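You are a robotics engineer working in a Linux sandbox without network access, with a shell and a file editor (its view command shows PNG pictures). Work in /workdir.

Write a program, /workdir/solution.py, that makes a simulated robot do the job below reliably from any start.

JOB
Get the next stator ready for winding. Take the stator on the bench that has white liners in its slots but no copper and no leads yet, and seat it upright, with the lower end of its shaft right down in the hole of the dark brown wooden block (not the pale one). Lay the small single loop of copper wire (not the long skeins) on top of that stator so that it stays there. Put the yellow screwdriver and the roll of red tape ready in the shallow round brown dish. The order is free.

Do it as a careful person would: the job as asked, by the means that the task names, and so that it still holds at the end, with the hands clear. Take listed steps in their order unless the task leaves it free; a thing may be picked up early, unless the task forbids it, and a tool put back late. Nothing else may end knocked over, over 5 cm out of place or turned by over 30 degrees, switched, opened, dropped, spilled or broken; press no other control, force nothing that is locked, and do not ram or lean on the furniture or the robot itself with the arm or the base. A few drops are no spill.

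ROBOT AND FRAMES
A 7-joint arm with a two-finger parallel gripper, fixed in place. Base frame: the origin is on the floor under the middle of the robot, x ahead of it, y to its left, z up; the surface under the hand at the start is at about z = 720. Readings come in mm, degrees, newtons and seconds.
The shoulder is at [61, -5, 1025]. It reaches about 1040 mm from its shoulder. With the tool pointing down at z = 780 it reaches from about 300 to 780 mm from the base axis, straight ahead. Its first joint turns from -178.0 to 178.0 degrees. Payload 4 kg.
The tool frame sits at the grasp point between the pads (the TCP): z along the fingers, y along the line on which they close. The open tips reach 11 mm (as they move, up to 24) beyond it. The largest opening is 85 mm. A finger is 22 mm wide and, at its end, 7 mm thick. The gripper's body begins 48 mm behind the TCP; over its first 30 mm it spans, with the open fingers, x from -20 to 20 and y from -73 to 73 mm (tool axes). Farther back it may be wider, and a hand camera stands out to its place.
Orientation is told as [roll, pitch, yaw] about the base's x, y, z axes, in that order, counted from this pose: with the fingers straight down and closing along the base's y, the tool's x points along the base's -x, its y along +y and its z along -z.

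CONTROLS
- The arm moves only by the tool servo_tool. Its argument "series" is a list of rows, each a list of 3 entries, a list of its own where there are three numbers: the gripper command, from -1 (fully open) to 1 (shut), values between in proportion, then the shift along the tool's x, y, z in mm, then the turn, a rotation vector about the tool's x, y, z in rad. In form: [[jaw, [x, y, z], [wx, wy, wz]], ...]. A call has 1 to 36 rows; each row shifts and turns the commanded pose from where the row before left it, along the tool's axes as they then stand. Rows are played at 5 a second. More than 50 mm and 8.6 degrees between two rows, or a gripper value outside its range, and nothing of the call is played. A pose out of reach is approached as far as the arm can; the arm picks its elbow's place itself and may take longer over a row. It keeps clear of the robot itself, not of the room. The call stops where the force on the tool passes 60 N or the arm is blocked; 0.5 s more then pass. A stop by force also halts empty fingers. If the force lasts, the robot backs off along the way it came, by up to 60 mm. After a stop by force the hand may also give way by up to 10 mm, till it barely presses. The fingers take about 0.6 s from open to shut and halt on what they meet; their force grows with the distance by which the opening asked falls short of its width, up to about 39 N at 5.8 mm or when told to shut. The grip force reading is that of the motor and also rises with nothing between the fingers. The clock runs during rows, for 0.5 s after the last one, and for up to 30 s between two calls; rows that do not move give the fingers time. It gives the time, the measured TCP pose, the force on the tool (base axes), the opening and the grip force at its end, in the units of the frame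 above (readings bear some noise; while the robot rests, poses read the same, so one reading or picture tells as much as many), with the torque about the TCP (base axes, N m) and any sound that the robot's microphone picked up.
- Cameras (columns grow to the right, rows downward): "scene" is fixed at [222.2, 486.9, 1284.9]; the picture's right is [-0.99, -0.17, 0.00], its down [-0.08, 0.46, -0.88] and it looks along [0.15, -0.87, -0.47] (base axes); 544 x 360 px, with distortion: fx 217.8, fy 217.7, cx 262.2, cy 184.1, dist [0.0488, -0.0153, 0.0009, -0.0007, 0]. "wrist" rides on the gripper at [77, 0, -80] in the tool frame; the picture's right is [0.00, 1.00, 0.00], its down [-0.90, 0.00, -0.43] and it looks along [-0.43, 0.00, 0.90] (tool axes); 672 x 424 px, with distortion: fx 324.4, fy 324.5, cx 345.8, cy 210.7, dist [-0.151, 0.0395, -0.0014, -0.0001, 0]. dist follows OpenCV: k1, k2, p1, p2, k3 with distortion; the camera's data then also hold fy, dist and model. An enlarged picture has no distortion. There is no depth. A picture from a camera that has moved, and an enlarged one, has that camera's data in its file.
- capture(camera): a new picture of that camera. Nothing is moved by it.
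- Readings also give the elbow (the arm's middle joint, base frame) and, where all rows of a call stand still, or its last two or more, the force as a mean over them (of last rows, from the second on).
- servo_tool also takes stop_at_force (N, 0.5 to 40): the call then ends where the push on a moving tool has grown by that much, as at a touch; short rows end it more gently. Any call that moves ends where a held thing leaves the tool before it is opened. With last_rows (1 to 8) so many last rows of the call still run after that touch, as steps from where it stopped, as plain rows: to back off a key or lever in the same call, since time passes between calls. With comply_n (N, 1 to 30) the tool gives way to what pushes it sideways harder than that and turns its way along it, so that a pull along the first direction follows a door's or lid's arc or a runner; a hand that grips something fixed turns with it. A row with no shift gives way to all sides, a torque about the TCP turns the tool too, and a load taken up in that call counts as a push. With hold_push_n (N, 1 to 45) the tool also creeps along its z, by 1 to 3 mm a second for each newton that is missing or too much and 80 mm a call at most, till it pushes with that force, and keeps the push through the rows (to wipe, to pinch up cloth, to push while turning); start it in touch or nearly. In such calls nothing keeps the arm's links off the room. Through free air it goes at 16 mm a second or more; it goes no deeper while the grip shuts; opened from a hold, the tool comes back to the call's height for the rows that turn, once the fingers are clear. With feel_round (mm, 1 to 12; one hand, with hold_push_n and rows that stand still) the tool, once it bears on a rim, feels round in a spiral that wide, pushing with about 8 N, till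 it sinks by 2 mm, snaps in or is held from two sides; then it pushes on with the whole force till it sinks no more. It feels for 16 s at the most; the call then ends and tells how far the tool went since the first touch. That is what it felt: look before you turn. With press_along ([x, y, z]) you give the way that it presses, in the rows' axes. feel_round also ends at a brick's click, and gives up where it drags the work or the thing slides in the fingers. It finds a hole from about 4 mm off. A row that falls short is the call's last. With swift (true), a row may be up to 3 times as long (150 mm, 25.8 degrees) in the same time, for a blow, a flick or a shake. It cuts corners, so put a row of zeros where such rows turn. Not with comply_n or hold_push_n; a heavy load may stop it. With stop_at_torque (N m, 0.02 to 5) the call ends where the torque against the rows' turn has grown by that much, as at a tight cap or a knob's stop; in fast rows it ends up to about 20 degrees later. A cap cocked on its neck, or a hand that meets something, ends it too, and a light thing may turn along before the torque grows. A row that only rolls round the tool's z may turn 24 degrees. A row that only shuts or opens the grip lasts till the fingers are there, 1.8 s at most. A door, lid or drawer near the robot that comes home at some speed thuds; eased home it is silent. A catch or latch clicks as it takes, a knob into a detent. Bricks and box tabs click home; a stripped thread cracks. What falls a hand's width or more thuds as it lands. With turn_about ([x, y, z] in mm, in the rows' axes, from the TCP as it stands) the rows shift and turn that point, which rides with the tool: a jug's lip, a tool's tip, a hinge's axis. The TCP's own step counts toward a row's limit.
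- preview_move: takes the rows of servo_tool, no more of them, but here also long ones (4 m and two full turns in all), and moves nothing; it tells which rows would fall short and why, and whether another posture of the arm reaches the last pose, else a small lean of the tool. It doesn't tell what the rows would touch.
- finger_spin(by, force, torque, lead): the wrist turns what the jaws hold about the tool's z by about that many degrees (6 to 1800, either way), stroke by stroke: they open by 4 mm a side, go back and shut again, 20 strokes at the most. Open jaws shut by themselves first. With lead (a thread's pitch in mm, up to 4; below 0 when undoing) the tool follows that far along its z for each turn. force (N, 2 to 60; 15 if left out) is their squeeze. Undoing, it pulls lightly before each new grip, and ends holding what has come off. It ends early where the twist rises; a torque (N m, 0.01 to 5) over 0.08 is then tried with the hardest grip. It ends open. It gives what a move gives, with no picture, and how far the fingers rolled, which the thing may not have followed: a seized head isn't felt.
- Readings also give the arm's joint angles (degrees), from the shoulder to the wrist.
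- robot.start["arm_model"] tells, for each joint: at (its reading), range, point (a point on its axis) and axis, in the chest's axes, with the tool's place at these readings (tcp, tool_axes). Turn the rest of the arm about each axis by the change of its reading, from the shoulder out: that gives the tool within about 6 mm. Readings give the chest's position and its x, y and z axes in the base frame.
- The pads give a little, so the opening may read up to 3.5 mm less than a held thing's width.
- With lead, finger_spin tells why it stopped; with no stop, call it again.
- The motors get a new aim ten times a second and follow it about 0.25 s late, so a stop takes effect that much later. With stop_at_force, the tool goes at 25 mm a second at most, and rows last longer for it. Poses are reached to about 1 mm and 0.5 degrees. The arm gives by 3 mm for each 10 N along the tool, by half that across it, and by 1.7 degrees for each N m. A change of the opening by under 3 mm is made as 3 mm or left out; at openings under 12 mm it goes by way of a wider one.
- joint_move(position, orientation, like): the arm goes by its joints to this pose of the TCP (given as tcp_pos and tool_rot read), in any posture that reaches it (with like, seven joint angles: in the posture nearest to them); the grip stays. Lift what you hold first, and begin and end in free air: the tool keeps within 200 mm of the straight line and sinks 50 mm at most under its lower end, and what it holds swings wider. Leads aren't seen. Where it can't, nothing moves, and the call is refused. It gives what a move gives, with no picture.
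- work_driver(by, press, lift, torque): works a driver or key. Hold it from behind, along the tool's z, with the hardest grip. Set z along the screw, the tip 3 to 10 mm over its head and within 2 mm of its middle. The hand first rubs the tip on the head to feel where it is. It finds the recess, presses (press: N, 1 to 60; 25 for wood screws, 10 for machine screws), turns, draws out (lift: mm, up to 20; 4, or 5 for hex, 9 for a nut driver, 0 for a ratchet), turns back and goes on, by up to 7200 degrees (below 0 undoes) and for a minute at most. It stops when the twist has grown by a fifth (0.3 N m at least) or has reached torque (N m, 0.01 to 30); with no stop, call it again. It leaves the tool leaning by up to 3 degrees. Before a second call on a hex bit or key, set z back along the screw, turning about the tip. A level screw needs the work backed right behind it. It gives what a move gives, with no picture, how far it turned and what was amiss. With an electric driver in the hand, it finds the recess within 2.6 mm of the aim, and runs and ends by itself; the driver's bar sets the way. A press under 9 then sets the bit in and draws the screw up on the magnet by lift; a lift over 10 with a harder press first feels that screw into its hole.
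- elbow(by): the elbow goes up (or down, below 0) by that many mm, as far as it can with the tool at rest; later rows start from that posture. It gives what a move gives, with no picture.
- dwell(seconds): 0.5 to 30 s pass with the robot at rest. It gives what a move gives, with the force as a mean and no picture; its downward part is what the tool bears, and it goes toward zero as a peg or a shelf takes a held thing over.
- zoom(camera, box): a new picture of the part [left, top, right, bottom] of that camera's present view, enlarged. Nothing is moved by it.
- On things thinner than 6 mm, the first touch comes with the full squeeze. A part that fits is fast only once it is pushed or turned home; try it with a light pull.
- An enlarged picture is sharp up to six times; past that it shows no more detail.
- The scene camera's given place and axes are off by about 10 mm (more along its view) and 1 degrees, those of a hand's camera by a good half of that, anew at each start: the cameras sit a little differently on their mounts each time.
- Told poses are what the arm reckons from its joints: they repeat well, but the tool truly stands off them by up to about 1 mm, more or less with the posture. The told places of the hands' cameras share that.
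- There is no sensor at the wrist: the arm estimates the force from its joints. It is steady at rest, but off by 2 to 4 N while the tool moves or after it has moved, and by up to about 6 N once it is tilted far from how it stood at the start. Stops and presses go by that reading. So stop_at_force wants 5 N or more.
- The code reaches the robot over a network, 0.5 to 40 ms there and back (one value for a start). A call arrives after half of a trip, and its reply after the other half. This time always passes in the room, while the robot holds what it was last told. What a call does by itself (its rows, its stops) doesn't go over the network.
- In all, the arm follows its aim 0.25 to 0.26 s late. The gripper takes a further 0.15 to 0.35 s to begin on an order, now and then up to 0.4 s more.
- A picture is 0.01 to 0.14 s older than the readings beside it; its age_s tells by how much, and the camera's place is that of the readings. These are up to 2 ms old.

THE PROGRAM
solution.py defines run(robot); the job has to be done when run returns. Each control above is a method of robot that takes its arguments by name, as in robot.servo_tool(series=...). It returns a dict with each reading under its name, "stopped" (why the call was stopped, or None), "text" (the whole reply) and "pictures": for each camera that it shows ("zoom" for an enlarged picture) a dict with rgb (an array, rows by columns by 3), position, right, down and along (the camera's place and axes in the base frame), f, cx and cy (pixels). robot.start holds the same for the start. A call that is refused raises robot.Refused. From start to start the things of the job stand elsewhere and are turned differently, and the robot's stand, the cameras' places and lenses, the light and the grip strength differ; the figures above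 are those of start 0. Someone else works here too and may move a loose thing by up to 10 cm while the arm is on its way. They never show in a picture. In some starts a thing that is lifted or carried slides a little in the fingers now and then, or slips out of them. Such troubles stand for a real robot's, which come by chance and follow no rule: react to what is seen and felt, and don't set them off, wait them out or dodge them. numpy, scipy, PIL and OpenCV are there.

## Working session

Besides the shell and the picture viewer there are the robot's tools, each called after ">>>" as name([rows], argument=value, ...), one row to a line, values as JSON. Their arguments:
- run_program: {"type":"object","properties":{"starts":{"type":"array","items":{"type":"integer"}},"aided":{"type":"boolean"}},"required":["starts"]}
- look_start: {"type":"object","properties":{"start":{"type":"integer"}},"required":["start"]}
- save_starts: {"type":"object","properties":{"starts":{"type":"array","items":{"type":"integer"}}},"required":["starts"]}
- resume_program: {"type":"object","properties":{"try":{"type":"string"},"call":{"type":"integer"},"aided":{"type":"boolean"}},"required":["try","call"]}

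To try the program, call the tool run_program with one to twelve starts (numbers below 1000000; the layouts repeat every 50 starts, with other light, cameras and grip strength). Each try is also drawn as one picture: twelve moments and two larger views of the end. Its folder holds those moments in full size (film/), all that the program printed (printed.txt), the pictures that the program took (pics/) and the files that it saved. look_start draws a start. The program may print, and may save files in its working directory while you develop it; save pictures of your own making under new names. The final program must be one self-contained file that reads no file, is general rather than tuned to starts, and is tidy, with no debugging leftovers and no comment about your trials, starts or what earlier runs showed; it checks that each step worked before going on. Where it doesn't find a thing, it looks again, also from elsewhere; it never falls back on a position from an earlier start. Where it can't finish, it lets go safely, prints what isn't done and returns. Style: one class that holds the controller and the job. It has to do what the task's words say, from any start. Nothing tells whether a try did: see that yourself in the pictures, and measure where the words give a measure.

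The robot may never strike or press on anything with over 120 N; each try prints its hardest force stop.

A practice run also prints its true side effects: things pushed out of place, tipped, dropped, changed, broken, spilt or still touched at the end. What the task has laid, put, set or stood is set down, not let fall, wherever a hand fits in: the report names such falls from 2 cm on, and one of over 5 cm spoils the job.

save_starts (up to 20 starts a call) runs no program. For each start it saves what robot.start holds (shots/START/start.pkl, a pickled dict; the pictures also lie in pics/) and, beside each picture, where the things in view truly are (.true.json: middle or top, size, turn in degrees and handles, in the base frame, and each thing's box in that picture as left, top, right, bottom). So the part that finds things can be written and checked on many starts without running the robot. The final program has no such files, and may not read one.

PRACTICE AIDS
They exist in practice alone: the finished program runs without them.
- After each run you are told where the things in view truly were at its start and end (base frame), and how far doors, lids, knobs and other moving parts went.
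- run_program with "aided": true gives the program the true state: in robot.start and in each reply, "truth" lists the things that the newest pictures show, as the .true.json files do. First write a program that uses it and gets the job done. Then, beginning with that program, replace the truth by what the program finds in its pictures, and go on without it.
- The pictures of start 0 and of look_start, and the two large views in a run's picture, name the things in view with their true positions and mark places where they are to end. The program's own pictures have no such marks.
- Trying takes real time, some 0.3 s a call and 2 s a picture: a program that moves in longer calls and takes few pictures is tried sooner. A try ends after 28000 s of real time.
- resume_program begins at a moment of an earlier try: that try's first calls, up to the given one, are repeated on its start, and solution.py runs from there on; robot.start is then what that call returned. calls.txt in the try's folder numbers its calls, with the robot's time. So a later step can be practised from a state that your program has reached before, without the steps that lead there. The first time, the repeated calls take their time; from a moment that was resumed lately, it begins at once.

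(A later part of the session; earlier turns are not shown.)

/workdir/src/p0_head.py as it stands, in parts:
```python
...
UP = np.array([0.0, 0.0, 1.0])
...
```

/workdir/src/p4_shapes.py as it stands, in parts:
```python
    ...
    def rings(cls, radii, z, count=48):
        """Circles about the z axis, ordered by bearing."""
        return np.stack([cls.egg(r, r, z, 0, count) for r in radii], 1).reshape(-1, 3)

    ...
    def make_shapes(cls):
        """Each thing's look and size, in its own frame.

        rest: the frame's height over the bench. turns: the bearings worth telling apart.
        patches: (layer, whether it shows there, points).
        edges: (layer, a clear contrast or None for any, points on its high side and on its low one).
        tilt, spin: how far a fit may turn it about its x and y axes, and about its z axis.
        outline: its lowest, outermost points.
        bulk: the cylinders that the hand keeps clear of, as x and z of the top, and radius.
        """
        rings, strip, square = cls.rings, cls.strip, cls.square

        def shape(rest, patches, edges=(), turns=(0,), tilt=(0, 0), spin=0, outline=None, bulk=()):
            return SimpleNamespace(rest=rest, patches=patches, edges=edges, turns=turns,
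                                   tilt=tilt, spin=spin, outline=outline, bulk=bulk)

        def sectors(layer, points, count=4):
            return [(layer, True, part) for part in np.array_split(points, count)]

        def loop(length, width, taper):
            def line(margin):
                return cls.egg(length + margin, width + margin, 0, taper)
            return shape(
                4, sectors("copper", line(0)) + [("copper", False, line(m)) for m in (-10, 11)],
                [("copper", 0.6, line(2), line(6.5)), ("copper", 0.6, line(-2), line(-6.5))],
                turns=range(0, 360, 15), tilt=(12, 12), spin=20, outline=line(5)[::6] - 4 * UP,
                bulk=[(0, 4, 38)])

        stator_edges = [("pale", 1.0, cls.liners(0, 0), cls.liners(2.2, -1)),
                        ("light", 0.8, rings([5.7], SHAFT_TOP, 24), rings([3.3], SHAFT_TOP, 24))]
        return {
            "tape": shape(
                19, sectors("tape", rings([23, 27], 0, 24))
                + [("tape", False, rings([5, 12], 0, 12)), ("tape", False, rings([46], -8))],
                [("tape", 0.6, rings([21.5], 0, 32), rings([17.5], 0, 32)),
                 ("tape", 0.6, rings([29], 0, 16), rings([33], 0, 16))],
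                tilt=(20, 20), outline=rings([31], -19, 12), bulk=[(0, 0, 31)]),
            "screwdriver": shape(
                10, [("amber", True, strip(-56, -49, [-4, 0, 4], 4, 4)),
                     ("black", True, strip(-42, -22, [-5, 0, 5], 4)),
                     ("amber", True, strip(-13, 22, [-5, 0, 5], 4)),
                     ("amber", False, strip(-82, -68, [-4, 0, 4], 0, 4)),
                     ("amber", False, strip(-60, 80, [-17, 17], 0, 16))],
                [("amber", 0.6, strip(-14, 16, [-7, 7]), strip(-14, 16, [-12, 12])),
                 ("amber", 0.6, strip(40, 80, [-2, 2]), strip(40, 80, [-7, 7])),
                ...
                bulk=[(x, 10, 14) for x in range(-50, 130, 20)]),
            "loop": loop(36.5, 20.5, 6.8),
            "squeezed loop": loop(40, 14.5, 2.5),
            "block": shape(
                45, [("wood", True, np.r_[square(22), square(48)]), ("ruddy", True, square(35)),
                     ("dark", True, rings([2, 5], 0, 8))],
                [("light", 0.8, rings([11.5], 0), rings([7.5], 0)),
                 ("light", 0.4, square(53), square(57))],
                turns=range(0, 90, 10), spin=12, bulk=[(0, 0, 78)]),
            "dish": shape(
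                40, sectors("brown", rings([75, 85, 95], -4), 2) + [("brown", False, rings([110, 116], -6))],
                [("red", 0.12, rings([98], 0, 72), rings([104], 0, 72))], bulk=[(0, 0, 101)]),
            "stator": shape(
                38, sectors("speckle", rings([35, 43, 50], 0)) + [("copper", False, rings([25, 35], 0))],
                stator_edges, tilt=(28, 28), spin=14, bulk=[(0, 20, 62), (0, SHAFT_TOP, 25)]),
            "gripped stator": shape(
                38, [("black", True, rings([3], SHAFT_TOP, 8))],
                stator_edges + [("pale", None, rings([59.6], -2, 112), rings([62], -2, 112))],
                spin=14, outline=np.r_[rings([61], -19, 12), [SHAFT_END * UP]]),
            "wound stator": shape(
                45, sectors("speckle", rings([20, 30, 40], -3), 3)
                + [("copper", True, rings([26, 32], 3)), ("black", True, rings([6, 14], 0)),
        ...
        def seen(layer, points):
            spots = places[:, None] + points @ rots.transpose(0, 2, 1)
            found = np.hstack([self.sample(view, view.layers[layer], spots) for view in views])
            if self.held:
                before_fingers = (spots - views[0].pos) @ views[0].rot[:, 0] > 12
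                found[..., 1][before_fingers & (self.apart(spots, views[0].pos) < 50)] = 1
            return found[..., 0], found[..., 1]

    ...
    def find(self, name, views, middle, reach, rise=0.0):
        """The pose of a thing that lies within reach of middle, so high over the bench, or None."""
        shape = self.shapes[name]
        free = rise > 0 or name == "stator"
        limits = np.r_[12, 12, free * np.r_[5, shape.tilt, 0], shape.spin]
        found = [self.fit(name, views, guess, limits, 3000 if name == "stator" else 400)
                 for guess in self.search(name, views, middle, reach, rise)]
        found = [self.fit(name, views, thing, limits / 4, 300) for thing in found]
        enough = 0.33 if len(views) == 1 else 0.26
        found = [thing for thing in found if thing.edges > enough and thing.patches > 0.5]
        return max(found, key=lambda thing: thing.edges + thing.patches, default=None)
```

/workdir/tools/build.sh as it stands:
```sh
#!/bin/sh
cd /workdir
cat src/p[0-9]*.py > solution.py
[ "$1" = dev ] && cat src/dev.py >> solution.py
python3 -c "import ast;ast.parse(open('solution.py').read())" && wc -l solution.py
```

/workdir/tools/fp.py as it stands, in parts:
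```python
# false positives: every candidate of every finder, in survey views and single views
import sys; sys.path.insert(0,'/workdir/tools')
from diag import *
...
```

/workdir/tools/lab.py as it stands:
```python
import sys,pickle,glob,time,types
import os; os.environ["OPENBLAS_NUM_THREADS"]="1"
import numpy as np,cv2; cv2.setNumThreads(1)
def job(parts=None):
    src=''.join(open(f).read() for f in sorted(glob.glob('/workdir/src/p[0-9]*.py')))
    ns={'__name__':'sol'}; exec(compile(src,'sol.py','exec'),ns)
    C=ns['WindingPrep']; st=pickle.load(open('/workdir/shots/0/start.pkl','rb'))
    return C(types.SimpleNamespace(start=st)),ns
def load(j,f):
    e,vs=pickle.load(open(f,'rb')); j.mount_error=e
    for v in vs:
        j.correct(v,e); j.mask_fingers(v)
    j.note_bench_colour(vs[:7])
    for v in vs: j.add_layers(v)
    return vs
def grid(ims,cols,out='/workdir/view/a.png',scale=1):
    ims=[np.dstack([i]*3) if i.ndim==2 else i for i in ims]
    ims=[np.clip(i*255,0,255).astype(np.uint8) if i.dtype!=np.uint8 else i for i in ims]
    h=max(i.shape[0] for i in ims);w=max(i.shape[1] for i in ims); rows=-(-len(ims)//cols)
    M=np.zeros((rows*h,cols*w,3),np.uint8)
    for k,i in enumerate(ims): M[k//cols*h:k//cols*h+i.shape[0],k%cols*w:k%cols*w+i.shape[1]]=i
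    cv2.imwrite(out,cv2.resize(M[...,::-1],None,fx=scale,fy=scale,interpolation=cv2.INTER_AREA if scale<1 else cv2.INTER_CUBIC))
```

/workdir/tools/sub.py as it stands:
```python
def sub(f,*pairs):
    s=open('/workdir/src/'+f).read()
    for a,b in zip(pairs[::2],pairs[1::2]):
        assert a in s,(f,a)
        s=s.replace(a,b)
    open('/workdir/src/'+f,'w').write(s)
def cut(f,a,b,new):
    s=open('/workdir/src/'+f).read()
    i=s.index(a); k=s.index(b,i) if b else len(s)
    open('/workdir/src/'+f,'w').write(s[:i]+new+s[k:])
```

```bash
cd /workdir && python3 - <<'E'
import sys; sys.path.insert(0,'/workdir/tools')
from sub import *
sub('p4_shapes.py','''sectors("brown", rings([75, 85, 95], -4), 2) + [("brown", False, rings([110, 116], -6))],
                [("red", 0.12, rings([98], 0, 72), rings([104], 0, 72))], bulk=[(0, 0, 101)]),''','''sectors("brown", rings([75, 85, 95], -4), 2)
                + [("brown", False, rings([110, 116], -6)), ("brown", True, rings([40, 55, 65], -28))],
                [("red", 0.12, rings([98], 0, 72), rings([104], 0, 72))],
                enough=0.42, bulk=[(0, 0, 101)]),''',
'''        def shape(rest, patches, edges=(), turns=(0,), tilt=(0, 0), spin=0, outline=None, bulk=()):
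            return SimpleNamespace(rest=rest, patches=patches, edges=edges, turns=turns,
                                   tilt=tilt, spin=spin, outline=outline, bulk=bulk)
''','''        def shape(rest, patches, edges=(), **details):
            plain = dict(enough=0.33, turns=(0,), tilt=(0, 0), spin=0, outline=None, bulk=())
            return SimpleNamespace(rest=rest, patches=patches, edges=edges, **{**plain, **details})
''',
'''        tilt, spin: how far''','''        enough: the agreement of its edges at which it counts as seen.
        tilt, spin: how far''',
'''turns=range(0, 90, 10), spin=12, bulk''','''enough=0.47, turns=range(0, 90, 10), spin=12, bulk''',
'''                tilt=(20, 20), outline=rings([31]''','''                enough=0.45, tilt=(20, 20), outline=rings([31]''',
'''        enough = 0.33 if len(views) == 1 else 0.26
        found = [thing for thing in found if thing.edges > enough and thing.patches > 0.5]''','''        enough = shape.enough * (1.0 if len(views) == 1 else 0.76)
        found = [thing for thing in found if thing.edges > enough and thing.patches > 0.42]''')
E
time python3 tools/diag.py '01[345]' block,dish,stator 0.58 0.35 | cut -c1-150 | grep -v '^14_start[36]'; python3 tools/fp.py '015' dish,screwdriver,tape,loop 2 3 | sed 's/array//g' | cut -c1-170
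```

```text
14_start0 11 hover tape dish p0.56 e0.63 bro+0.66 bro+0.61 bro-0.90 bro+0.28
14_start4 8 hover tape dish p0.55 e0.70 bro+0.54 bro+0.77 bro-0.89 bro+0.26
15_start10 11 hover screwdriver dish p0.56 e0.63 bro+0.48 bro+0.53 bro-1.00 bro+0.39
15_start11 8 hover tape dish p0.55 e0.79 bro+0.70 bro+0.79 bro-0.97 bro+0.18
15_start11 9 find_ tape dish p0.50 e0.51 bro+0.61 bro+0.26 bro-0.96 bro+0.40
15_start11 11 hover tape dish p0.58 e0.78 bro+0.65 bro+0.78 bro-0.96 bro+0.22
15_start12 8 hover tape dish p0.57 e0.77 bro+0.69 bro+0.81 bro-1.00 bro+0.19
15_start12 9 find_ tape dish p0.52 e0.49 bro+0.67 bro+0.25 bro-0.95 bro+0.47
15_start7 11 hover screwdriver dish p0.57 e0.64 bro+0.69 bro+0.39 bro-0.99 bro+0.41
dish 87 p [0.5  0.56 0.63 0.68] e [0.49 0.56 0.66 0.73]
stator 113 p [0.58 0.66 0.76 0.82] e [0.44 0.45 0.49 0.52]
block 52 p [0.   0.   0.74 0.78] e [0.   0.04 0.56 0.6 ]
015_start10 dish all good ['p0.77 e0.66'] bad [(([ 357., -208.]), 'p0.69 e0.35')]
015_start10 dish 2 good ['p0.55 e0.58'] bad [(([ 246., -137.]), 'p0.53 e0.25'), (([ 372., -153.]), 'p0.53 e0.34')]
015_start10 dish 3 good ['p0.76 e0.59'] bad [(([ 339., -206.]), 'p0.64 e0.26')]
015_start10 screwdriver 2 good ['p0.85 e0.47'] bad [(([ 619., -204.]), 'p0.62 e0.25')]
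015_start10 screwdriver 3 good ['p0.80 e0.67'] bad [(([ 615., -206.]), 'p0.65 e0.40')]
015_start10 tape all good ['p0.94 e0.65'] bad [(([ 740., -247.]), 'p0.63 e0.20')]
015_start10 tape 2 good ['p0.80 e0.62'] bad [(([ 738., -248.]), 'p0.39 e0.26'), (([ 746., -244.]), 'p0.43 e0.23')]
015_start10 loop all good ['p0.82 e0.65'] bad [(([ 816., -414.]), 'p0.73 e0.23'), (([ 940., -441.]), 'p0.67 e0.22')]
015_start10 loop 2 good ['p0.74 e0.59'] bad [(([ 870., -287.]), 'p0.62 e0.21')]
015_start10 loop 3 good [] bad [(([ 311., -157.]), 'p0.65 e0.23'), (([ 309., -189.]), 'p0.64 e0.23'), (([ 270., -191.]), 'p0.65 e0.24')]
015_start11 dish 2 good ['p0.61 e0.55'] bad [(([ 206., -193.]), 'p0.52 e0.20')]
015_start11 dish 3 good ['p0.70 e0.52'] bad [(([ 297., -235.]), 'p0.68 e0.24')]
015_start11 screwdriver all good ['p0.87 e0.61'] bad [(([ 616., -156.]), 'p0.60 e0.35')]
015_start11 screwdriver 2 good ['p0.88 e0.52'] bad [(([ 621., -152.]), 'p0.60 e0.29')]
015_start11 screwdriver 3 good ['p0.86 e0.71'] bad [(([ 616., -156.]), 'p0.61 e0.39')]
015_start11 tape 2 good ['p0.91 e0.74'] bad [(([ 747., -195.]), 'p0.47 e0.21'), (([ 776., -178.]), 'p0.45 e0.20')]
015_start11 loop all good ['p0.85 e0.72'] bad [(([ 815., -366.]), 'p0.72 e0.23'), (([ 897., -224.]), 'p0.66 e0.22')]
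015_start11 loop 2 good ['p0.78 e0.64'] bad [(([ 814., -372.]), 'p0.70 e0.24'), (([ 872., -234.]), 'p0.67 e0.29')]
015_start11 loop 3 good [] bad [(([ 261., -187.]), 'p0.60 e0.25'), (([ 326., -222.]), 'p0.54 e0.24'), (([ 369., -261.]), 'p0.61 e0.21')]
015_start12 dish 2 good ['p0.58 e0.46'] bad [(([ 320., -205.]), 'p0.59 e0.36')]
015_start12 screwdriver all good ['p0.86 e0.51'] bad [(([ 615., -207.]), 'p0.57 e0.29')]
015_start12 screwdriver 2 good ['p0.85 e0.45'] bad [(([ 617., -205.]), 'p0.60 e0.21')]
015_start12 screwdriver 3 good ['p0.83 e0.70'] bad [(([ 615., -207.]), 'p0.57 e0.40')]
015_start12 tape 2 good ['p0.87 e0.56'] bad [(([ 737., -250.]), 'p0.42 e0.26'), (([ 737., -250.]), 'p0.42 e0.26')]
015_start12 loop all good ['p0.83 e0.62'] bad [(([ 832., -380.]), 'p0.66 e0.23')]
015_start12 loop 3 good [] bad [(([ 343., -196.]), 'p0.54 e0.23'), (([ 288., -155.]), 'p0.60 e0.21')]
015_start13 dish 2 good [] bad [(([ 867., -330.]), 'p0.36 e0.33'), (([ 824., -338.]), 'p0.36 e0.34')]
015_start13 screwdriver all good ['p0.85 e0.53'] bad [(([ 614., -155.]), 'p0.59 e0.32')]
015_start13 screwdriver 2 good ['p0.82 e0.42'] bad [(([ 619., -152.]), 'p0.58 e0.21')]
015_start13 screwdriver 3 good ['p0.81 e0.67'] bad [(([ 614., -155.]), 'p0.67 e0.39')]
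015_start13 tape all good ['p0.86 e0.56'] bad [(([ 743., -194.]), 'p0.62 e0.21'), (([ 740., -196.]), 'p0.62 e0.22')]
015_start13 tape 2 good ['p0.75 e0.50'] bad [(([ 733., -204.]), 'p0.45 e0.24'), (([ 743., -196.]), 'p0.49 e0.21')]
015_start13 loop all good ['p0.82 e0.67'] bad [(([ 815., -364.]), 'p0.71 e0.21'), (([1117.,   59.]), 'p0.65 e0.21')]
015_start13 loop 2 good ['p0.77 e0.62'] bad [(([ 814., -372.]), 'p0.68 e0.23'), (([ 872., -233.]), 'p0.68 e0.29')]
015_start13 loop 3 good [] bad [(([225., -78.]), 'p0.64 e0.25'), (([368., -64.]), 'p0.64 e0.25'), (([275., -65.]), 'p0.63 e0.24')]
/015_start6 dish 3 good ['p0.74 e0.71'] bad [(([329., -45.]), 'p0.65 e0.33')]
/015_start6 screwdriver all good ['p0.88 e0.54'] bad [(([ 613., -105.]), 'p0.55 e0.34')]
/015_start6 screwdriver 2 good ['p0.88 e0.45'] bad [(([ 618., -101.]), 'p0.60 e0.26'), (([ 622., -100.]), 'p0.57 e0.25')]
/015_start6 screwdriver 3 good ['p0.86 e0.69'] bad [(([ 614., -106.]), 'p0.63 e0.38')]
/015_start6 tape all good ['p0.96 e0.67'] bad [(([ 744., -144.]), 'p0.61 e0.20'), (([ 740., -147.]), 'p0.61 e0.21')]
/015_start6 tape 2 good ['p0.90 e0.66'] bad [(([ 735., -151.]), 'p0.42 e0.26'), (([ 735., -151.]), 'p0.42 e0.26')]
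/015_start6 loop all good ['p0.78 e0.64'] bad [(([ 816., -313.]), 'p0.71 e0.27'), (([ 899., -163.]), 'p0.64 e0.20')]
/015_start6 loop 2 good [] bad [(([ 813., -322.]), 'p0.68 e0.28'), (([ 854., -195.]), 'p0.56 e0.23'), (([698.,  66.]), 'p0.55 e0.34')]
/015_start6 loop 3 good [] bad [(([271., -51.]), 'p0.61 e0.25'), (([383., -37.]), 'p0.60 e0.23')]
/015_start7 dish all good ['p0.78 e0.61'] bad [(([ 305., -237.]), 'p0.69 e0.38')]
/015_start7 dish 2 good ['p0.65 e0.64'] bad [(([ 219., -185.]), 'p0.54 e0.25'), (([ 293., -198.]), 'p0.56 e0.26')]
/015_start7 screwdriver 2 good ['p0.87 e0.53'] bad [(([ 616., -205.]), 'p0.61 e0.31')]
/015_start7 screwdriver 3 good ['p0.85 e0.70'] bad [(([ 615., -208.]), 'p0.60 e0.39')]
/015_start7 tape all good ['p0.95 e0.67'] bad [(([ 743., -246.]), 'p0.66 e0.21')]
/015_start7 tape 2 good ['p0.91 e0.62'] bad [(([ 743., -247.]), 'p0.51 e0.22')]
/015_start7 loop all good ['p0.82 e0.65'] bad [(([ 815., -416.]), 'p0.69 e0.22')]
/015_start7 loop 2 good ['p0.76 e0.60'] bad [(([ 222., -210.]), 'p0.66 e0.24'), (([ 805., -425.]), 'p0.64 e0.23')]
/015_start7 loop 3 good [] bad [(([ 365., -240.]), 'p0.63 e0.25')]
/015_start8 dish 2 good [] bad [(([280., -77.]), 'p0.46 e0.24'), (([ 294., -118.]), 'p0.40 e0.37'), (([ 827., -343.]), 'p0.40 e0.36')]
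/015_start8 dish 3 good ['p0.72 e0.47'] bad [(([ 304., -114.]), 'p0.63 e0.42')]
/015_start8 screwdriver all good ['p0.87 e0.57'] bad [(([ 616., -158.]), 'p0.58 e0.33')]
/015_start8 screwdriver 2 good ['p0.84 e0.43'] bad [(([ 619., -155.]), 'p0.61 e0.23')]
/015_start8 screwdriver 3 good ['p0.80 e0.68'] bad [(([ 616., -158.]), 'p0.67 e0.40')]
/015_start8 tape all good ['p0.97 e0.71'] bad [(([ 747., -195.]), 'p0.64 e0.23'), (([ 745., -196.]), 'p0.63 e0.23')]
/015_start8 tape 2 good ['p0.91 e0.70'] bad [(([ 738., -201.]), 'p0.42 e0.25')]
/015_start8 loop all good ['p0.86 e0.69'] bad [(([ 815., -367.]), 'p0.68 e0.21')]
/015_start8 loop 2 good ['p0.76 e0.64'] bad [(([ 813., -375.]), 'p0.66 e0.25'), (([ 866., -243.]), 'p0.61 e0.28')]
/015_start9 dish 2 good ['p0.72 e0.74'] bad [(([ 296., -246.]), 'p0.60 e0.23')]
/015_start9 screwdriver 2 good ['p0.87 e0.54'] bad [(([ 618., -202.]), 'p0.61 e0.33')]
/015_start9 screwdriver 3 good ['p0.90 e0.71'] bad [(([ 616., -206.]), 'p0.63 e0.40')]
/015_start9 tape all good ['p0.87 e0.65'] bad [(([ 745., -243.]), 'p0.65 e0.20')]
/015_start9 tape 2 good ['p0.91 e0.69'] bad [(([ 744., -244.]), 'p0.39 e0.22'), (([ 727., -256.]), 'p0.45 e0.21')]
/015_start9 loop all good ['p0.91 e0.77'] bad [(([ 806., -426.]), 'p0.71 e0.22'), (([ 862., -295.]), 'p0.67 e0.20')]
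/015_start9 loop 2 good ['p0.82 e0.67'] bad [(([ 900., -260.]), 'p0.68 e0.29'), (([ 803., -423.]), 'p0.64 e0.25')]
/015_start9 loop 3 good [] bad [(([ 353., -308.]), 'p0.56 e0.24')]
dish 8 e [0.36 0.37 0.45 0.52] p [0.71 0.71 0.72 0.76]
screwdriver 8 e [0.5  0.5  0.52 0.54] p [0.85 0.85 0.86 0.86]
tape 8 e [0.56 0.58 0.64 0.66] p [0.86 0.86 0.91 0.95]
loop 8 e [0.62 0.63 0.65 0.66] p [0.78 0.79 0.82 0.83]
real	0m56.936s
user	0m53.652s
sys	0m3.242s
```

```bash
cd /workdir && python3 - <<'E'
import sys; sys.path.insert(0,'/workdir/tools')
from sub import *
sub('p4_shapes.py','''                turns=range(0, 360, 15), tilt=(12, 12), spin=20, outline=line(5)[::6] - 4 * UP,
                bulk=[(0, 4, 38)])''','''                enough=0.38, turns=range(0, 360, 15), tilt=(12, 12), spin=20,
                outline=line(5)[::6] - 4 * UP, bulk=[(0, 4, 38)])''')
E
tools/build.sh dev
```

```text
1025 solution.py
```

>>> run_program(starts=[14,15,16,17,18,19,20,21,22,23,24,25], aided=true)

```text
start 14: the program ran to its end; ended at 220 s after 115 calls; force stops 0; side effects: none; picture: runs/016_start14/film.png
truly, at the start (base frame, mm): taped screwdriver middle [706.0, -168.0, 729.0], turned 21.0 degrees; ceiling fan cover middle [327.0, -163.0, 740.0], turned 4.0 degrees; insulating tape middle [284.0, -496.0, 729.0], turned -36.0 degrees; lined stator middle [909.0, 33.0, 776.0], turned -81.0 degrees; dark varnishing stand bore top [430.0, 80.0, 744.0], turned -90.0 degrees; small copper coil middle [714.0, -34.0, 723.0]; dark varnishing stand middle [430.0, 80.0, 742.0], turned -90.0 degrees
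truly, at the end (base frame, mm): taped screwdriver middle [354.0, -165.0, 751.0], turned 26.0 degrees; ceiling fan cover middle [327.0, -163.0, 740.0], turned 4.0 degrees; insulating tape middle [339.0, -120.0, 735.0], turned -37.0 degrees; lined stator middle [431.0, 79.0, 802.0], turned 2.0 degrees; small copper coil middle [433.0, 82.0, 791.0]; stator bearing middle [431.0, 79.0, 799.0], turned to 0.2 degrees (shut 0.0, open 360.0); dark varnishing stand middle [430.0, 80.0, 742.0], turned -90.0 degrees; tool drawer middle [410.0, -101.0, 586.0], slid to 0.0 (shut 0.0, open 320.0); stator lead middle [811.0, -28.0, 807.0]; woven sack middle [757.0, -93.0, 721.0], its own corners [[539.0, 196.0, 721.0], [558.0, -380.0, 722.0], [982.0, -398.0, 721.0], [995.0, 216.0, 721.0]], 100% lying open; flowered oilcloth middle [761.0, -107.0, 720.0], its own corners [[550.0, 186.0, 720.0], [566.0, -407.0, 720.0], [978.0, -413.0, 720.0], [985.0, 194.0, 720.0]], 100% lying open
truly, parts that move: pliers handle turns from 0 (shut) to 32 (open) degrees: -0 at the start, -0 to -0 on the way, 0 at the end; stator bearing turns from 0 (shut) to 360 (open) degrees: 0 at the start, 0 to 0.2 on the way, 0.2 at the end; tape drawer slides from 0 (shut) to 320 (open) mm: 0 at the start, 0 to 0 on the way, 0 at the end; tool drawer slides from 0 (shut) to 320 (open) mm: 0 at the start, 0 to 0 on the way, 0 at the end; vice screw turns from 0 (shut) to 5040 (open) degrees: 0.1 at the start, 0.1 to 0.1 on the way, 0.1 at the end
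The job is done.

start 15: the program ran to its end; ended at 219 s after 115 calls; force stops 0; side effects: none; picture: runs/016_start15/film.png
truly, at the start (base frame, mm): taped screwdriver middle [706.0, -68.0, 729.0], turned 21.0 degrees; ceiling fan cover middle [360.0, -6.0, 740.0], turned -83.0 degrees; insulating tape middle [471.0, -292.0, 729.0], turned 156.0 degrees; lined stator middle [909.0, 134.0, 776.0], turned -81.0 degrees; dark varnishing stand bore top [430.0, 180.0, 744.0], turned -90.0 degrees; small copper coil middle [714.0, 67.0, 723.0]; dark varnishing stand middle [430.0, 180.0, 742.0], turned -90.0 degrees; stator lead middle [827.0, 37.0, 825.0]; stator lead middle [831.0, 65.0, 810.0]; stator lead middle [837.0, 69.0, 808.0]; woven sack middle [757.0, 7.0, 721.0], its own corners [[537.0, 296.0, 721.0], [558.0, -281.0, 722.0], [982.0, -298.0, 721.0], [995.0, 316.0, 721.0]], 100% lying open; flowered oilcloth middle [761.0, -7.0, 720.0], its own corners [[549.0, 286.0, 720.0], [566.0, -307.0, 720.0], [978.0, -313.0, 720.0], [985.0, 295.0, 720.0]], 100% lying open; half-wound stator middle [820.0, 32.0, 778.0], turned -91.0 degrees; pliers handle middle [756.0, -121.0, 730.0], turned to -0.0 degrees (shut 0.0, open 32.0); tool drawer middle [410.0, -1.0, 586.0], slid to 0.0 (shut 0.0, open 320.0); pliers middle [775.0, -136.0, 730.0], turned 38.0 degrees
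truly, at the end (base frame, mm): taped screwdriver middle [336.0, 3.0, 751.0], turned 140.0 degrees; ceiling fan cover middle [360.0, -6.0, 740.0], turned -83.0 degrees; insulating tape middle [372.0, 39.0, 736.0], turned 155.0 degrees; lined stator middle [431.0, 180.0, 802.0], turned 10.0 degrees; dark varnishing stand bore top [430.0, 180.0, 744.0], turned -90.0 degrees; small copper coil middle [434.0, 181.0, 794.0]; stator bearing middle [431.0, 180.0, 799.0], turned to 0.5 degrees (shut 0.0, open 360.0); dark varnishing stand middle [430.0, 180.0, 742.0], turned -90.0 degrees; tool drawer middle [410.0, -1.0, 586.0], slid to 0.0 (shut 0.0, open 320.0); woven sack middle [757.0, 7.0, 721.0], its own corners [[539.0, 296.0, 721.0], [558.0, -280.0, 722.0], [982.0, -298.0, 721.0], [995.0, 316.0, 721.0]], 100% lying open; flowered oilcloth middle [762.0, -7.0, 720.0], its own corners [[550.0, 286.0, 720.0], [566.0, -307.0, 720.0], [978.0, -313.0, 720.0], [985.0, 295.0, 720.0]], 100% lying open
truly, parts that move: pliers handle turns from 0 (shut) to 32 (open) degrees: -0 at the start, -0 to -0 on the way, 0 at the end; tool drawer slides from 0 (shut) to 320 (open) mm: 0 at the start, 0 to 0 on the way, 0 at the end; stator bearing turns from 0 (shut) to 360 (open) degrees: 0 at the start, 0 to 0.5 on the way, 0.5 at the end; tape drawer slides from 0 (shut) to 320 (open) mm: 0 at the start, 0 to 0 on the way, 0 at the end; vice screw turns from 0 (shut) to 5040 (open) degrees: 0.1 at the start, 0.1 to 0.1 on the way, 0.1 at the end
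The job is done.

start 16: the program ran to its end; ended at 216 s after 114 calls; force stops 0; side effects: none; picture: runs/016_start16/film.png
truly, at the start (base frame, mm): taped screwdriver middle [706.0, -168.0, 729.0], turned 21.0 degrees; ceiling fan cover middle [359.0, -205.0, 740.0], turned 108.0 degrees; insulating tape middle [435.0, -499.0, 729.0], turned -62.0 degrees; lined stator middle [909.0, 33.0, 776.0], turned -81.0 degrees; dark varnishing stand bore top [430.0, 80.0, 744.0], turned -90.0 degrees; small copper coil middle [714.0, -34.0, 723.0]; dark varnishing stand middle [430.0, 80.0, 742.0], turned -90.0 degrees
truly, at the end (base frame, mm): taped screwdriver middle [386.0, -218.0, 751.0], turned 15.0 degrees; ceiling fan cover middle [359.0, -205.0, 740.0], turned 108.0 degrees; insulating tape middle [371.0, -161.0, 736.0], turned -61.0 degrees; lined stator middle [430.0, 79.0, 802.0], turned 1.0 degrees; small copper coil middle [435.0, 79.0, 791.0]; stator bearing middle [430.0, 79.0, 799.0], turned to -0.5 degrees (shut 0.0, open 360.0); dark varnishing stand middle [430.0, 80.0, 742.0], turned -90.0 degrees; tool drawer middle [410.0, -101.0, 586.0], slid to 0.0 (shut 0.0, open 320.0); stator lead middle [812.0, -33.0, 807.0]; stator lead middle [814.0, -25.0, 807.0]; woven sack middle [757.0, -93.0, 721.0], its own corners [[539.0, 196.0, 721.0], [558.0, -381.0, 722.0], [982.0, -398.0, 721.0], [995.0, 216.0, 721.0]], 100% lying open; flowered oilcloth middle [761.0, -107.0, 720.0], its own corners [[550.0, 186.0, 720.0], [566.0, -407.0, 720.0], [978.0, -413.0, 720.0], [985.0, 194.0, 720.0]], 100% lying open
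truly, parts that move: pliers handle turns from 0 (shut) to 32 (open) degrees: -0 at the start, -0 to -0 on the way, 0 at the end; stator bearing turns from 0 (shut) to 360 (open) degrees: 0 at the start, -0.5 to 0 on the way, -0.5 at the end; tape drawer slides from 0 (shut) to 320 (open) mm: 0 at the start, 0 to 0 on the way, 0 at the end; tool drawer slides from 0 (shut) to 320 (open) mm: 0 at the start, 0 to 0 on the way, 0 at the end; vice screw turns from 0 (shut) to 5040 (open) degrees: 0.1 at the start, 0.1 to 0.1 on the way, 0.1 at the end
The job is done.

start 17: the program ran to its end; ended at 216 s after 114 calls; force stops 0; side effects: none; picture: runs/016_start17/film.png
truly, at the start (base frame, mm): taped screwdriver middle [706.0, -168.0, 729.0], turned 21.0 degrees; ceiling fan cover middle [364.0, -249.0, 740.0], turned 16.0 degrees; insulating tape middle [355.0, -531.0, 729.0], turned -32.0 degrees; lined stator middle [909.0, 34.0, 776.0], turned -81.0 degrees; dark varnishing stand bore top [430.0, 80.0, 744.0], turned -90.0 degrees; small copper coil middle [714.0, -33.0, 723.0]
truly, at the end (base frame, mm): taped screwdriver middle [389.0, -256.0, 752.0], turned 11.0 degrees; ceiling fan cover middle [364.0, -249.0, 740.0], turned 16.0 degrees; insulating tape middle [376.0, -205.0, 736.0], turned -31.0 degrees; lined stator middle [431.0, 80.0, 802.0], turned 10.0 degrees; dark varnishing stand bore top [430.0, 80.0, 744.0], turned -90.0 degrees; small copper coil middle [434.0, 83.0, 791.0]; stator bearing middle [431.0, 80.0, 799.0], turned to -0.1 degrees (shut 0.0, open 360.0); dark varnishing stand middle [430.0, 80.0, 742.0], turned -90.0 degrees; tool drawer middle [410.0, -101.0, 586.0], slid to 0.0 (shut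 0.0, open 320.0); woven sack middle [757.0, -93.0, 721.0], its own corners [[540.0, 196.0, 721.0], [558.0, -380.0, 722.0], [982.0, -398.0, 721.0], [995.0, 216.0, 721.0]], 100% lying open; stator lead middle [834.0, -37.0, 809.0]; flowered oilcloth middle [762.0, -107.0, 720.0], its own corners [[550.0, 186.0, 720.0], [566.0, -407.0, 720.0], [978.0, -413.0, 720.0], [985.0, 194.0, 720.0]], 100% lying open; stator lead middle [841.0, -34.0, 805.0]
truly, parts that move: pliers handle turns from 0 (shut) to 32 (open) degrees: -0 at the start, -0 to -0 on the way, 0 at the end; stator bearing turns from 0 (shut) to 360 (open) degrees: 0 at the start, -0.2 to 0 on the way, -0.1 at the end; tape drawer slides from 0 (shut) to 320 (open) mm: 0 at the start, 0 to 0 on the way, 0 at the end; tool drawer slides from 0 (shut) to 320 (open) mm: 0 at the start, 0 to 0 on the way, 0 at the end; vice screw turns from 0 (shut) to 5040 (open) degrees: 0.1 at the start, 0.1 to 0.1 on the way, 0.1 at the end
The job is done.

start 18: the program ran to its end; ended at 223 s after 115 calls; force stops 0; side effects: stator work was pushed out of place; picture: runs/016_start18/film.png
truly, at the start (base frame, mm): taped screwdriver middle [706.0, -168.0, 729.0], turned 21.0 degrees; ceiling fan cover middle [314.0, -293.0, 740.0], turned 82.0 degrees; insulating tape middle [544.0, -470.0, 729.0], turned -180.0 degrees; lined stator middle [909.0, 33.0, 776.0], turned -81.0 degrees; dark varnishing stand bore top [430.0, 80.0, 744.0], turned -90.0 degrees; small copper coil middle [714.0, -34.0, 723.0]; dark varnishing stand middle [430.0, 80.0, 742.0], turned -90.0 degrees
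truly, at the end (base frame, mm): taped screwdriver middle [344.0, -294.0, 751.0], turned 32.0 degrees; ceiling fan cover middle [314.0, -293.0, 740.0], turned 82.0 degrees; insulating tape middle [324.0, -253.0, 733.0], turned 179.0 degrees; lined stator middle [432.0, 79.0, 802.0], turned 5.0 degrees; small copper coil middle [434.0, 80.0, 794.0]; stator bearing middle [432.0, 79.0, 799.0], turned to -0.0 degrees (shut 0.0, open 360.0); dark varnishing stand middle [430.0, 80.0, 742.0], turned -90.0 degrees; tool drawer middle [410.0, -101.0, 586.0], slid to 0.0 (shut 0.0, open 320.0); woven sack middle [757.0, -93.0, 721.0], its own corners [[539.0, 196.0, 721.0], [558.0, -380.0, 722.0], [982.0, -398.0, 721.0], [995.0, 216.0, 721.0]], 100% lying open; flowered oilcloth middle [762.0, -107.0, 720.0], its own corners [[550.0, 185.0, 720.0], [566.0, -407.0, 720.0], [978.0, -413.0, 720.0], [985.0, 194.0, 720.0]], 100% lying open
truly, parts that move: pliers handle turns from 0 (shut) to 32 (open) degrees: -0 at the start, -0 to -0 on the way, 0 at the end; stator bearing turns from 0 (shut) to 360 (open) degrees: 0 at the start, 0 to 0 on the way, -0 at the end; tape drawer slides from 0 (shut) to 320 (open) mm: 0 at the start, 0 to 0 on the way, 0 at the end; tool drawer slides from 0 (shut) to 320 (open) mm: 0 at the start, 0 to 0 on the way, 0 at the end
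The job is done.

start 19: the program ran to its end; ended at 216 s after 113 calls; force stops 0; side effects: none; picture: runs/016_start19/film.png
truly, at the start (base frame, mm): taped screwdriver middle [706.0, -168.0, 729.0], turned 21.0 degrees; ceiling fan cover middle [379.0, -99.0, 740.0], turned 87.0 degrees; insulating tape middle [377.0, -523.0, 729.0], turned 97.0 degrees; lined stator middle [909.0, 33.0, 776.0], turned -81.0 degrees; dark varnishing stand bore top [430.0, 80.0, 744.0], turned -90.0 degrees; small copper coil middle [714.0, -34.0, 723.0]; dark varnishing stand middle [430.0, 80.0, 742.0], turned -90.0 degrees
truly, at the end (base frame, mm): taped screwdriver middle [349.0, -94.0, 751.0], turned -150.0 degrees; ceiling fan cover middle [379.0, -99.0, 740.0], turned 87.0 degrees; insulating tape middle [368.0, -145.0, 737.0], turned 97.0 degrees; lined stator middle [431.0, 80.0, 802.0], turned 10.0 degrees; small copper coil middle [435.0, 79.0, 794.0]; stator bearing middle [431.0, 80.0, 799.0], turned to 0.1 degrees (shut 0.0, open 360.0); dark varnishing stand middle [430.0, 80.0, 742.0], turned -90.0 degrees; tool drawer middle [410.0, -101.0, 586.0], slid to 0.0 (shut 0.0, open 320.0); woven sack middle [757.0, -93.0, 721.0], its own corners [[540.0, 195.0, 721.0], [558.0, -380.0, 722.0], [982.0, -398.0, 721.0], [995.0, 216.0, 721.0]], 100% lying open; flowered oilcloth middle [762.0, -107.0, 720.0], its own corners [[550.0, 185.0, 720.0], [566.0, -407.0, 720.0], [978.0, -413.0, 720.0], [985.0, 194.0, 720.0]], 100% lying open
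truly, parts that move: pliers handle turns from 0 (shut) to 32 (open) degrees: -0 at the start, -0 to -0 on the way, 0 at the end; stator bearing turns from 0 (shut) to 360 (open) degrees: 0 at the start, 0 to 0.2 on the way, 0.1 at the end; tool drawer slides from 0 (shut) to 320 (open) mm: 0 at the start, 0 to 0 on the way, 0 at the end
The job is done.

start 20: the program ran to its end; ended at 224 s after 117 calls; force stops 0; side effects: none; picture: runs/016_start20/film.png
truly, at the start (base frame, mm): taped screwdriver middle [706.0, -168.0, 729.0], turned 21.0 degrees; ceiling fan cover middle [368.0, -195.0, 740.0], turned 150.0 degrees; insulating tape middle [520.0, -484.0, 729.0], turned -118.0 degrees; lined stator middle [909.0, 33.0, 776.0], turned -81.0 degrees; dark varnishing stand bore top [430.0, 80.0, 744.0], turned -90.0 degrees; small copper coil middle [714.0, -34.0, 723.0]; dark varnishing stand middle [430.0, 80.0, 742.0], turned -90.0 degrees
truly, at the end (base frame, mm): taped screwdriver middle [396.0, -200.0, 751.0], turned -45.0 degrees; ceiling fan cover middle [368.0, -195.0, 740.0], turned 150.0 degrees; insulating tape middle [356.0, -242.0, 737.0], turned -118.0 degrees; lined stator middle [431.0, 80.0, 802.0], turned 10.0 degrees; dark varnishing stand bore top [430.0, 80.0, 744.0], turned -90.0 degrees; small copper coil middle [433.0, 82.0, 794.0]; stator bearing middle [431.0, 80.0, 799.0], turned to 0.1 degrees (shut 0.0, open 360.0); dark varnishing stand middle [430.0, 80.0, 742.0], turned -90.0 degrees; tool drawer middle [410.0, -101.0, 586.0], slid to 0.0 (shut 0.0, open 320.0); stator lead middle [826.0, -28.0, 807.0]; woven sack middle [757.0, -94.0, 721.0], its own corners [[540.0, 196.0, 721.0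], [558.0, -380.0, 722.0], [982.0, -398.0, 721.0], [995.0, 216.0, 721.0]], 100% lying open; flowered oilcloth middle [761.0, -107.0, 720.0], its own corners [[550.0, 185.0, 720.0], [566.0, -407.0, 720.0], [978.0, -413.0, 720.0], [985.0, 194.0, 720.0]], 100% lying open
truly, parts that move: pliers handle turns from 0 (shut) to 32 (open) degrees: -0 at the start, -0 to -0 on the way, 0 at the end; stator bearing turns from 0 (shut) to 360 (open) degrees: 0 at the start, 0 to 0.1 on the way, 0.1 at the end; tape drawer slides from 0 (shut) to 320 (open) mm: 0 at the start, 0 to 0 on the way, 0 at the end; tool drawer slides from 0 (shut) to 320 (open) mm: 0 at the start, 0 to 0 on the way, 0 at the end; vice screw turns from 0 (shut) to 5040 (open) degrees: 0.1 at the start, 0.1 to 0.1 on the way, 0.1 at the end
The job is done.

start 21: the program ran to its end; ended at 217 s after 114 calls; force stops 0; side effects: none; picture: runs/016_start21/film.png
truly, at the start (base frame, mm): taped screwdriver middle [706.0, -168.0, 729.0], turned 21.0 degrees; ceiling fan cover middle [360.0, -130.0, 740.0], turned -161.0 degrees; insulating tape middle [402.0, -341.0, 729.0], turned 140.0 degrees; lined stator middle [909.0, 34.0, 776.0], turned -81.0 degrees; dark varnishing stand bore top [430.0, 80.0, 744.0], turned -90.0 degrees; small copper coil middle [714.0, -33.0, 723.0]
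truly, at the end (base frame, mm): taped screwdriver middle [390.0, -132.0, 751.0], turned 31.0 degrees; ceiling fan cover middle [360.0, -130.0, 740.0], turned -161.0 degrees; insulating tape middle [373.0, -85.0, 737.0], turned 140.0 degrees; lined stator middle [430.0, 79.0, 802.0], turned 10.0 degrees; dark varnishing stand bore top [430.0, 80.0, 744.0], turned -90.0 degrees; small copper coil middle [435.0, 84.0, 791.0]; stator bearing middle [430.0, 79.0, 799.0], turned to -0.0 degrees (shut 0.0, open 360.0); dark varnishing stand middle [430.0, 80.0, 742.0], turned -90.0 degrees; tool drawer middle [410.0, -101.0, 586.0], slid to 0.0 (shut 0.0, open 320.0); woven sack middle [757.0, -94.0, 721.0], its own corners [[542.0, 195.0, 721.0], [558.0, -380.0, 722.0], [982.0, -397.0, 721.0], [995.0, 215.0, 721.0]], 100% lying open; flowered oilcloth middle [761.0, -107.0, 720.0], its own corners [[550.0, 186.0, 720.0], [566.0, -407.0, 720.0], [978.0, -412.0, 720.0], [985.0, 193.0, 720.0]], 100% lying open
truly, parts that move: pliers handle turns from 0 (shut) to 32 (open) degrees: -0 at the start, -0 to -0 on the way, -0 at the end; stator bearing turns from 0 (shut) to 360 (open) degrees: 0 at the start, 0 to 0 on the way, -0 at the end; tape drawer slides from 0 (shut) to 320 (open) mm: 0 at the start, 0 to 0 on the way, 0 at the end; tool drawer slides from 0 (shut) to 320 (open) mm: 0 at the start, 0 to 0 on the way, 0 at the end; vice screw turns from 0 (shut) to 5040 (open) degrees: 0.1 at the start, 0.1 to 0.1 on the way, 0.1 at the end
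The job is done.

start 22: the program ran to its end; ended at 222 s after 117 calls; force stops 0; side effects: none; picture: runs/016_start22/film.png
truly, at the start (base frame, mm): taped screwdriver middle [706.0, -168.0, 729.0], turned 21.0 degrees; ceiling fan cover middle [356.0, -317.0, 740.0], turned -109.0 degrees; insulating tape middle [628.0, -466.0, 729.0], turned -114.0 degrees; lined stator middle [909.0, 34.0, 776.0], turned -81.0 degrees; dark varnishing stand bore top [430.0, 80.0, 744.0], turned -90.0 degrees; small copper coil middle [714.0, -33.0, 723.0]; dark varnishing stand middle [430.0, 80.0, 742.0], turned -90.0 degrees
truly, at the end (base frame, mm): taped screwdriver middle [383.0, -329.0, 751.0], turned 14.0 degrees; ceiling fan cover middle [356.0, -317.0, 740.0], turned -109.0 degrees; insulating tape middle [356.0, -270.0, 737.0], turned -130.0 degrees; lined stator middle [431.0, 80.0, 802.0], turned 10.0 degrees; dark varnishing stand bore top [430.0, 80.0, 744.0], turned -90.0 degrees; small copper coil middle [433.0, 83.0, 791.0]; stator bearing middle [431.0, 80.0, 799.0], turned to 0.1 degrees (shut 0.0, open 360.0); dark varnishing stand middle [430.0, 80.0, 742.0], turned -90.0 degrees; tool drawer middle [410.0, -101.0, 586.0], slid to 0.0 (shut 0.0, open 320.0); stator lead middle [826.0, -32.0, 806.0]; woven sack middle [757.0, -93.0, 721.0], its own corners [[540.0, 196.0, 721.0], [558.0, -380.0, 722.0], [982.0, -398.0, 721.0], [995.0, 216.0, 721.0]], 100% lying open; stator lead middle [827.0, -58.0, 820.0]; stator lead middle [836.0, -32.0, 809.0]; flowered oilcloth middle [762.0, -107.0, 720.0], its own corners [[550.0, 186.0, 720.0], [566.0, -407.0, 720.0], [978.0, -413.0, 720.0], [985.0, 195.0, 720.0]], 100%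 lying open
truly, parts that move: pliers handle turns from 0 (shut) to 32 (open) degrees: -0 at the start, -0 to -0 on the way, 0 at the end; stator bearing turns from 0 (shut) to 360 (open) degrees: 0 at the start, 0 to 0.1 on the way, 0.1 at the end; tool drawer slides from 0 (shut) to 320 (open) mm: 0 at the start, 0 to 0 on the way, 0 at the end; vice screw turns from 0 (shut) to 5040 (open) degrees: 0.1 at the start, 0.1 to 0.1 on the way, 0.1 at the end
The job is done.

start 23: the program ran to its end; ended at 333 s after 190 calls; force stops 0; side effects: none; picture: runs/016_start23/film.png
truly, at the start (base frame, mm): taped screwdriver middle [706.0, -168.0, 729.0], turned 21.0 degrees; ceiling fan cover middle [340.0, -153.0, 740.0], turned -12.0 degrees; insulating tape middle [436.0, -350.0, 729.0], turned -177.0 degrees; lined stator middle [909.0, 33.0, 776.0], turned -81.0 degrees; dark varnishing stand bore top [430.0, 80.0, 744.0], turned -90.0 degrees; small copper coil middle [714.0, -34.0, 723.0]; dark varnishing stand middle [430.0, 80.0, 742.0], turned -90.0 degrees; stator lead middle [827.0, -63.0, 825.0]; stator lead middle [831.0, -36.0, 810.0]; woven sack middle [757.0, -93.0, 721.0], its own corners [[537.0, 196.0, 721.0], [558.0, -381.0, 722.0], [982.0, -398.0, 721.0], [995.0, 216.0, 721.0]], 100% lying open; stator lead middle [837.0, -31.0, 808.0]
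truly, at the end (base frame, mm): taped screwdriver middle [367.0, -222.0, 751.0], turned 11.0 degrees; ceiling fan cover middle [343.0, -214.0, 740.0], turned -8.0 degrees; insulating tape middle [355.0, -170.0, 736.0], turned -179.0 degrees; lined stator middle [430.0, 79.0, 802.0], turned 10.0 degrees; small copper coil middle [714.0, -34.0, 723.0]; stator lead middle [829.0, -60.0, 820.0]; stator lead middle [831.0, -36.0, 810.0]; stator lead middle [837.0, -32.0, 808.0]; half-wound stator middle [819.0, -68.0, 778.0], turned -91.0 degrees; woven sack middle [757.0, -93.0, 721.0], its own corners [[537.0, 196.0, 721.0], [558.0, -381.0, 722.0], [982.0, -398.0, 721.0], [995.0, 216.0, 721.0]], 100% lying open; flowered oilcloth middle [761.0, -107.0, 720.0], its own corners [[549.0, 186.0, 720.0], [566.0, -407.0, 720.0], [978.0, -413.0, 720.0], [985.0, 194.0, 720.0]], 100% lying open; pliers handle middle [756.0, -221.0, 730.0], turned to -0.0 degrees (shut 0.0, open 32.0); pliers middle [775.0, -236.0, 730.0], turned 38.0 degrees; pipe drift middle [842.0, -219.0, 729.0], turned -9.0 degrees; blue wire spool middle [891.0, 154.0, 766.0], turned -86.0 degrees; stator bearing middle [430.0, 79.0, 799.0], turned to 0.0 degrees (shut 0.0, open 360.0)
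truly, parts that move: pliers handle turns from 0 (shut) to 32 (open) degrees: -0 at the start, -0 to -0 on the way, -0 at the end; stator bearing turns from 0 (shut) to 360 (open) degrees: 0 at the start, 0 to 0 on the way, 0 at the end; tape drawer slides from 0 (shut) to 320 (open) mm: 0 at the start, 0 to 0 on the way, 0 at the end; tool drawer slides from 0 (shut) to 320 (open) mm: 0 at the start, 0 to 0 on the way, 0 at the end; vice screw turns from 0 (shut) to 5040 (open) degrees: 0.1 at the start, 0.1 to 0.1 on the way, 0.1 at the end
With the loop: a place was out of reach.
With the loop: a place was out of reach.
With the loop: a place was out of reach.
With the loop: a place was out of reach.
With the loop: a place was out of reach.
With the loop: a place was out of reach.
With the loop: a place was out of reach.
With the loop: a place was out of reach.
With the loop: a place was out of reach.
With the loop: a place was out of reach.
Not in place: loop.

start 24: the program ran to its end; ended at 212 s after 113 calls; force stops 0; side effects: none; picture: runs/016_start24/film.png
truly, at the start (base frame, mm): taped screwdriver middle [706.0, -168.0, 729.0], turned 21.0 degrees; ceiling fan cover middle [320.0, -171.0, 740.0], turned 98.0 degrees; insulating tape middle [391.0, -380.0, 729.0], turned 49.0 degrees; lined stator middle [909.0, 33.0, 776.0], turned -81.0 degrees; dark varnishing stand bore top [430.0, 80.0, 744.0], turned -90.0 degrees; small copper coil middle [714.0, -34.0, 723.0]; pliers handle middle [756.0, -221.0, 730.0], turned to -0.0 degrees (shut 0.0, open 32.0); tool drawer middle [410.0, -101.0, 586.0], slid to 0.0 (shut 0.0, open 320.0)
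truly, at the end (base frame, mm): taped screwdriver middle [348.0, -171.0, 751.0], turned 26.0 degrees; ceiling fan cover middle [320.0, -171.0, 740.0], turned 98.0 degrees; insulating tape middle [333.0, -125.0, 737.0], turned 55.0 degrees; lined stator middle [431.0, 79.0, 802.0], turned 10.0 degrees; small copper coil middle [433.0, 80.0, 791.0]; stator bearing middle [431.0, 79.0, 799.0], turned to -0.0 degrees (shut 0.0, open 360.0); dark varnishing stand middle [430.0, 80.0, 742.0], turned -90.0 degrees; tool drawer middle [410.0, -101.0, 586.0], slid to 0.0 (shut 0.0, open 320.0); woven sack middle [757.0, -93.0, 721.0], its own corners [[539.0, 196.0, 721.0], [558.0, -380.0, 722.0], [982.0, -398.0, 721.0], [995.0, 216.0, 721.0]], 100% lying open; stator lead middle [832.0, -36.0, 809.0]; stator lead middle [837.0, -32.0, 808.0]; flowered oilcloth middle [761.0, -107.0, 720.0], its own corners [[550.0, 185.0, 720.0], [566.0, -407.0, 720.0], [978.0, -413.0, 720.0], [985.0, 194.0, 720.0]], 100% lying open
truly, parts that move: pliers handle turns from 0 (shut) to 32 (open) degrees: -0 at the start, -0 to -0 on the way, 0 at the end; tool drawer slides from 0 (shut) to 320 (open) mm: 0 at the start, 0 to 0 on the way, 0 at the end; stator bearing turns from 0 (shut) to 360 (open) degrees: 0 at the start, 0 to 0 on the way, -0 at the end; tape drawer slides from 0 (shut) to 320 (open) mm: 0 at the start, 0 to 0 on the way, 0 at the end; vice screw turns from 0 (shut) to 5040 (open) degrees: 0.1 at the start, 0.1 to 0.1 on the way, 0.1 at the end
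The job is done.

start 25: the program ran to its end; ended at 221 s after 115 calls; force stops 0; side effects: none; picture: runs/016_start25/film.png
truly, at the start (base frame, mm): taped screwdriver middle [706.0, -168.0, 729.0], turned 21.0 degrees; ceiling fan cover middle [380.0, -222.0, 740.0], turned -80.0 degrees; insulating tape middle [368.0, -405.0, 729.0], turned 171.0 degrees; lined stator middle [909.0, 34.0, 776.0], turned -81.0 degrees; dark varnishing stand bore top [430.0, 80.0, 744.0], turned -90.0 degrees; small copper coil middle [714.0, -33.0, 723.0]
truly, at the end (base frame, mm): taped screwdriver middle [406.0, -231.0, 751.0], turned -42.0 degrees; ceiling fan cover middle [380.0, -222.0, 740.0], turned -80.0 degrees; insulating tape middle [369.0, -268.0, 737.0], turned 172.0 degrees; lined stator middle [432.0, 81.0, 802.0], turned 10.0 degrees; small copper coil middle [434.0, 84.0, 791.0]; stator bearing middle [432.0, 81.0, 799.0], turned to 0.0 degrees (shut 0.0, open 360.0); dark varnishing stand middle [430.0, 80.0, 742.0], turned -90.0 degrees; tool drawer middle [410.0, -101.0, 586.0], slid to 0.0 (shut 0.0, open 320.0); woven sack middle [757.0, -93.0, 721.0], its own corners [[541.0, 195.0, 721.0], [558.0, -380.0, 722.0], [982.0, -397.0, 721.0], [995.0, 215.0, 721.0]], 100% lying open; flowered oilcloth middle [761.0, -107.0, 720.0], its own corners [[550.0, 186.0, 720.0], [566.0, -407.0, 720.0], [978.0, -412.0, 720.0], [985.0, 192.0, 720.0]], 100% lying open
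truly, parts that move: pliers handle turns from 0 (shut) to 32 (open) degrees: -0 at the start, -0 to -0 on the way, 0 at the end; stator bearing turns from 0 (shut) to 360 (open) degrees: 0 at the start, 0 to 0 on the way, 0 at the end; tool drawer slides from 0 (shut) to 320 (open) mm: 0 at the start, 0 to 0 on the way, 0 at the end; vice screw turns from 0 (shut) to 5040 (open) degrees: 0.1 at the start, 0.1 to 0.1 on the way, 0.1 at the end
The job is done.
```

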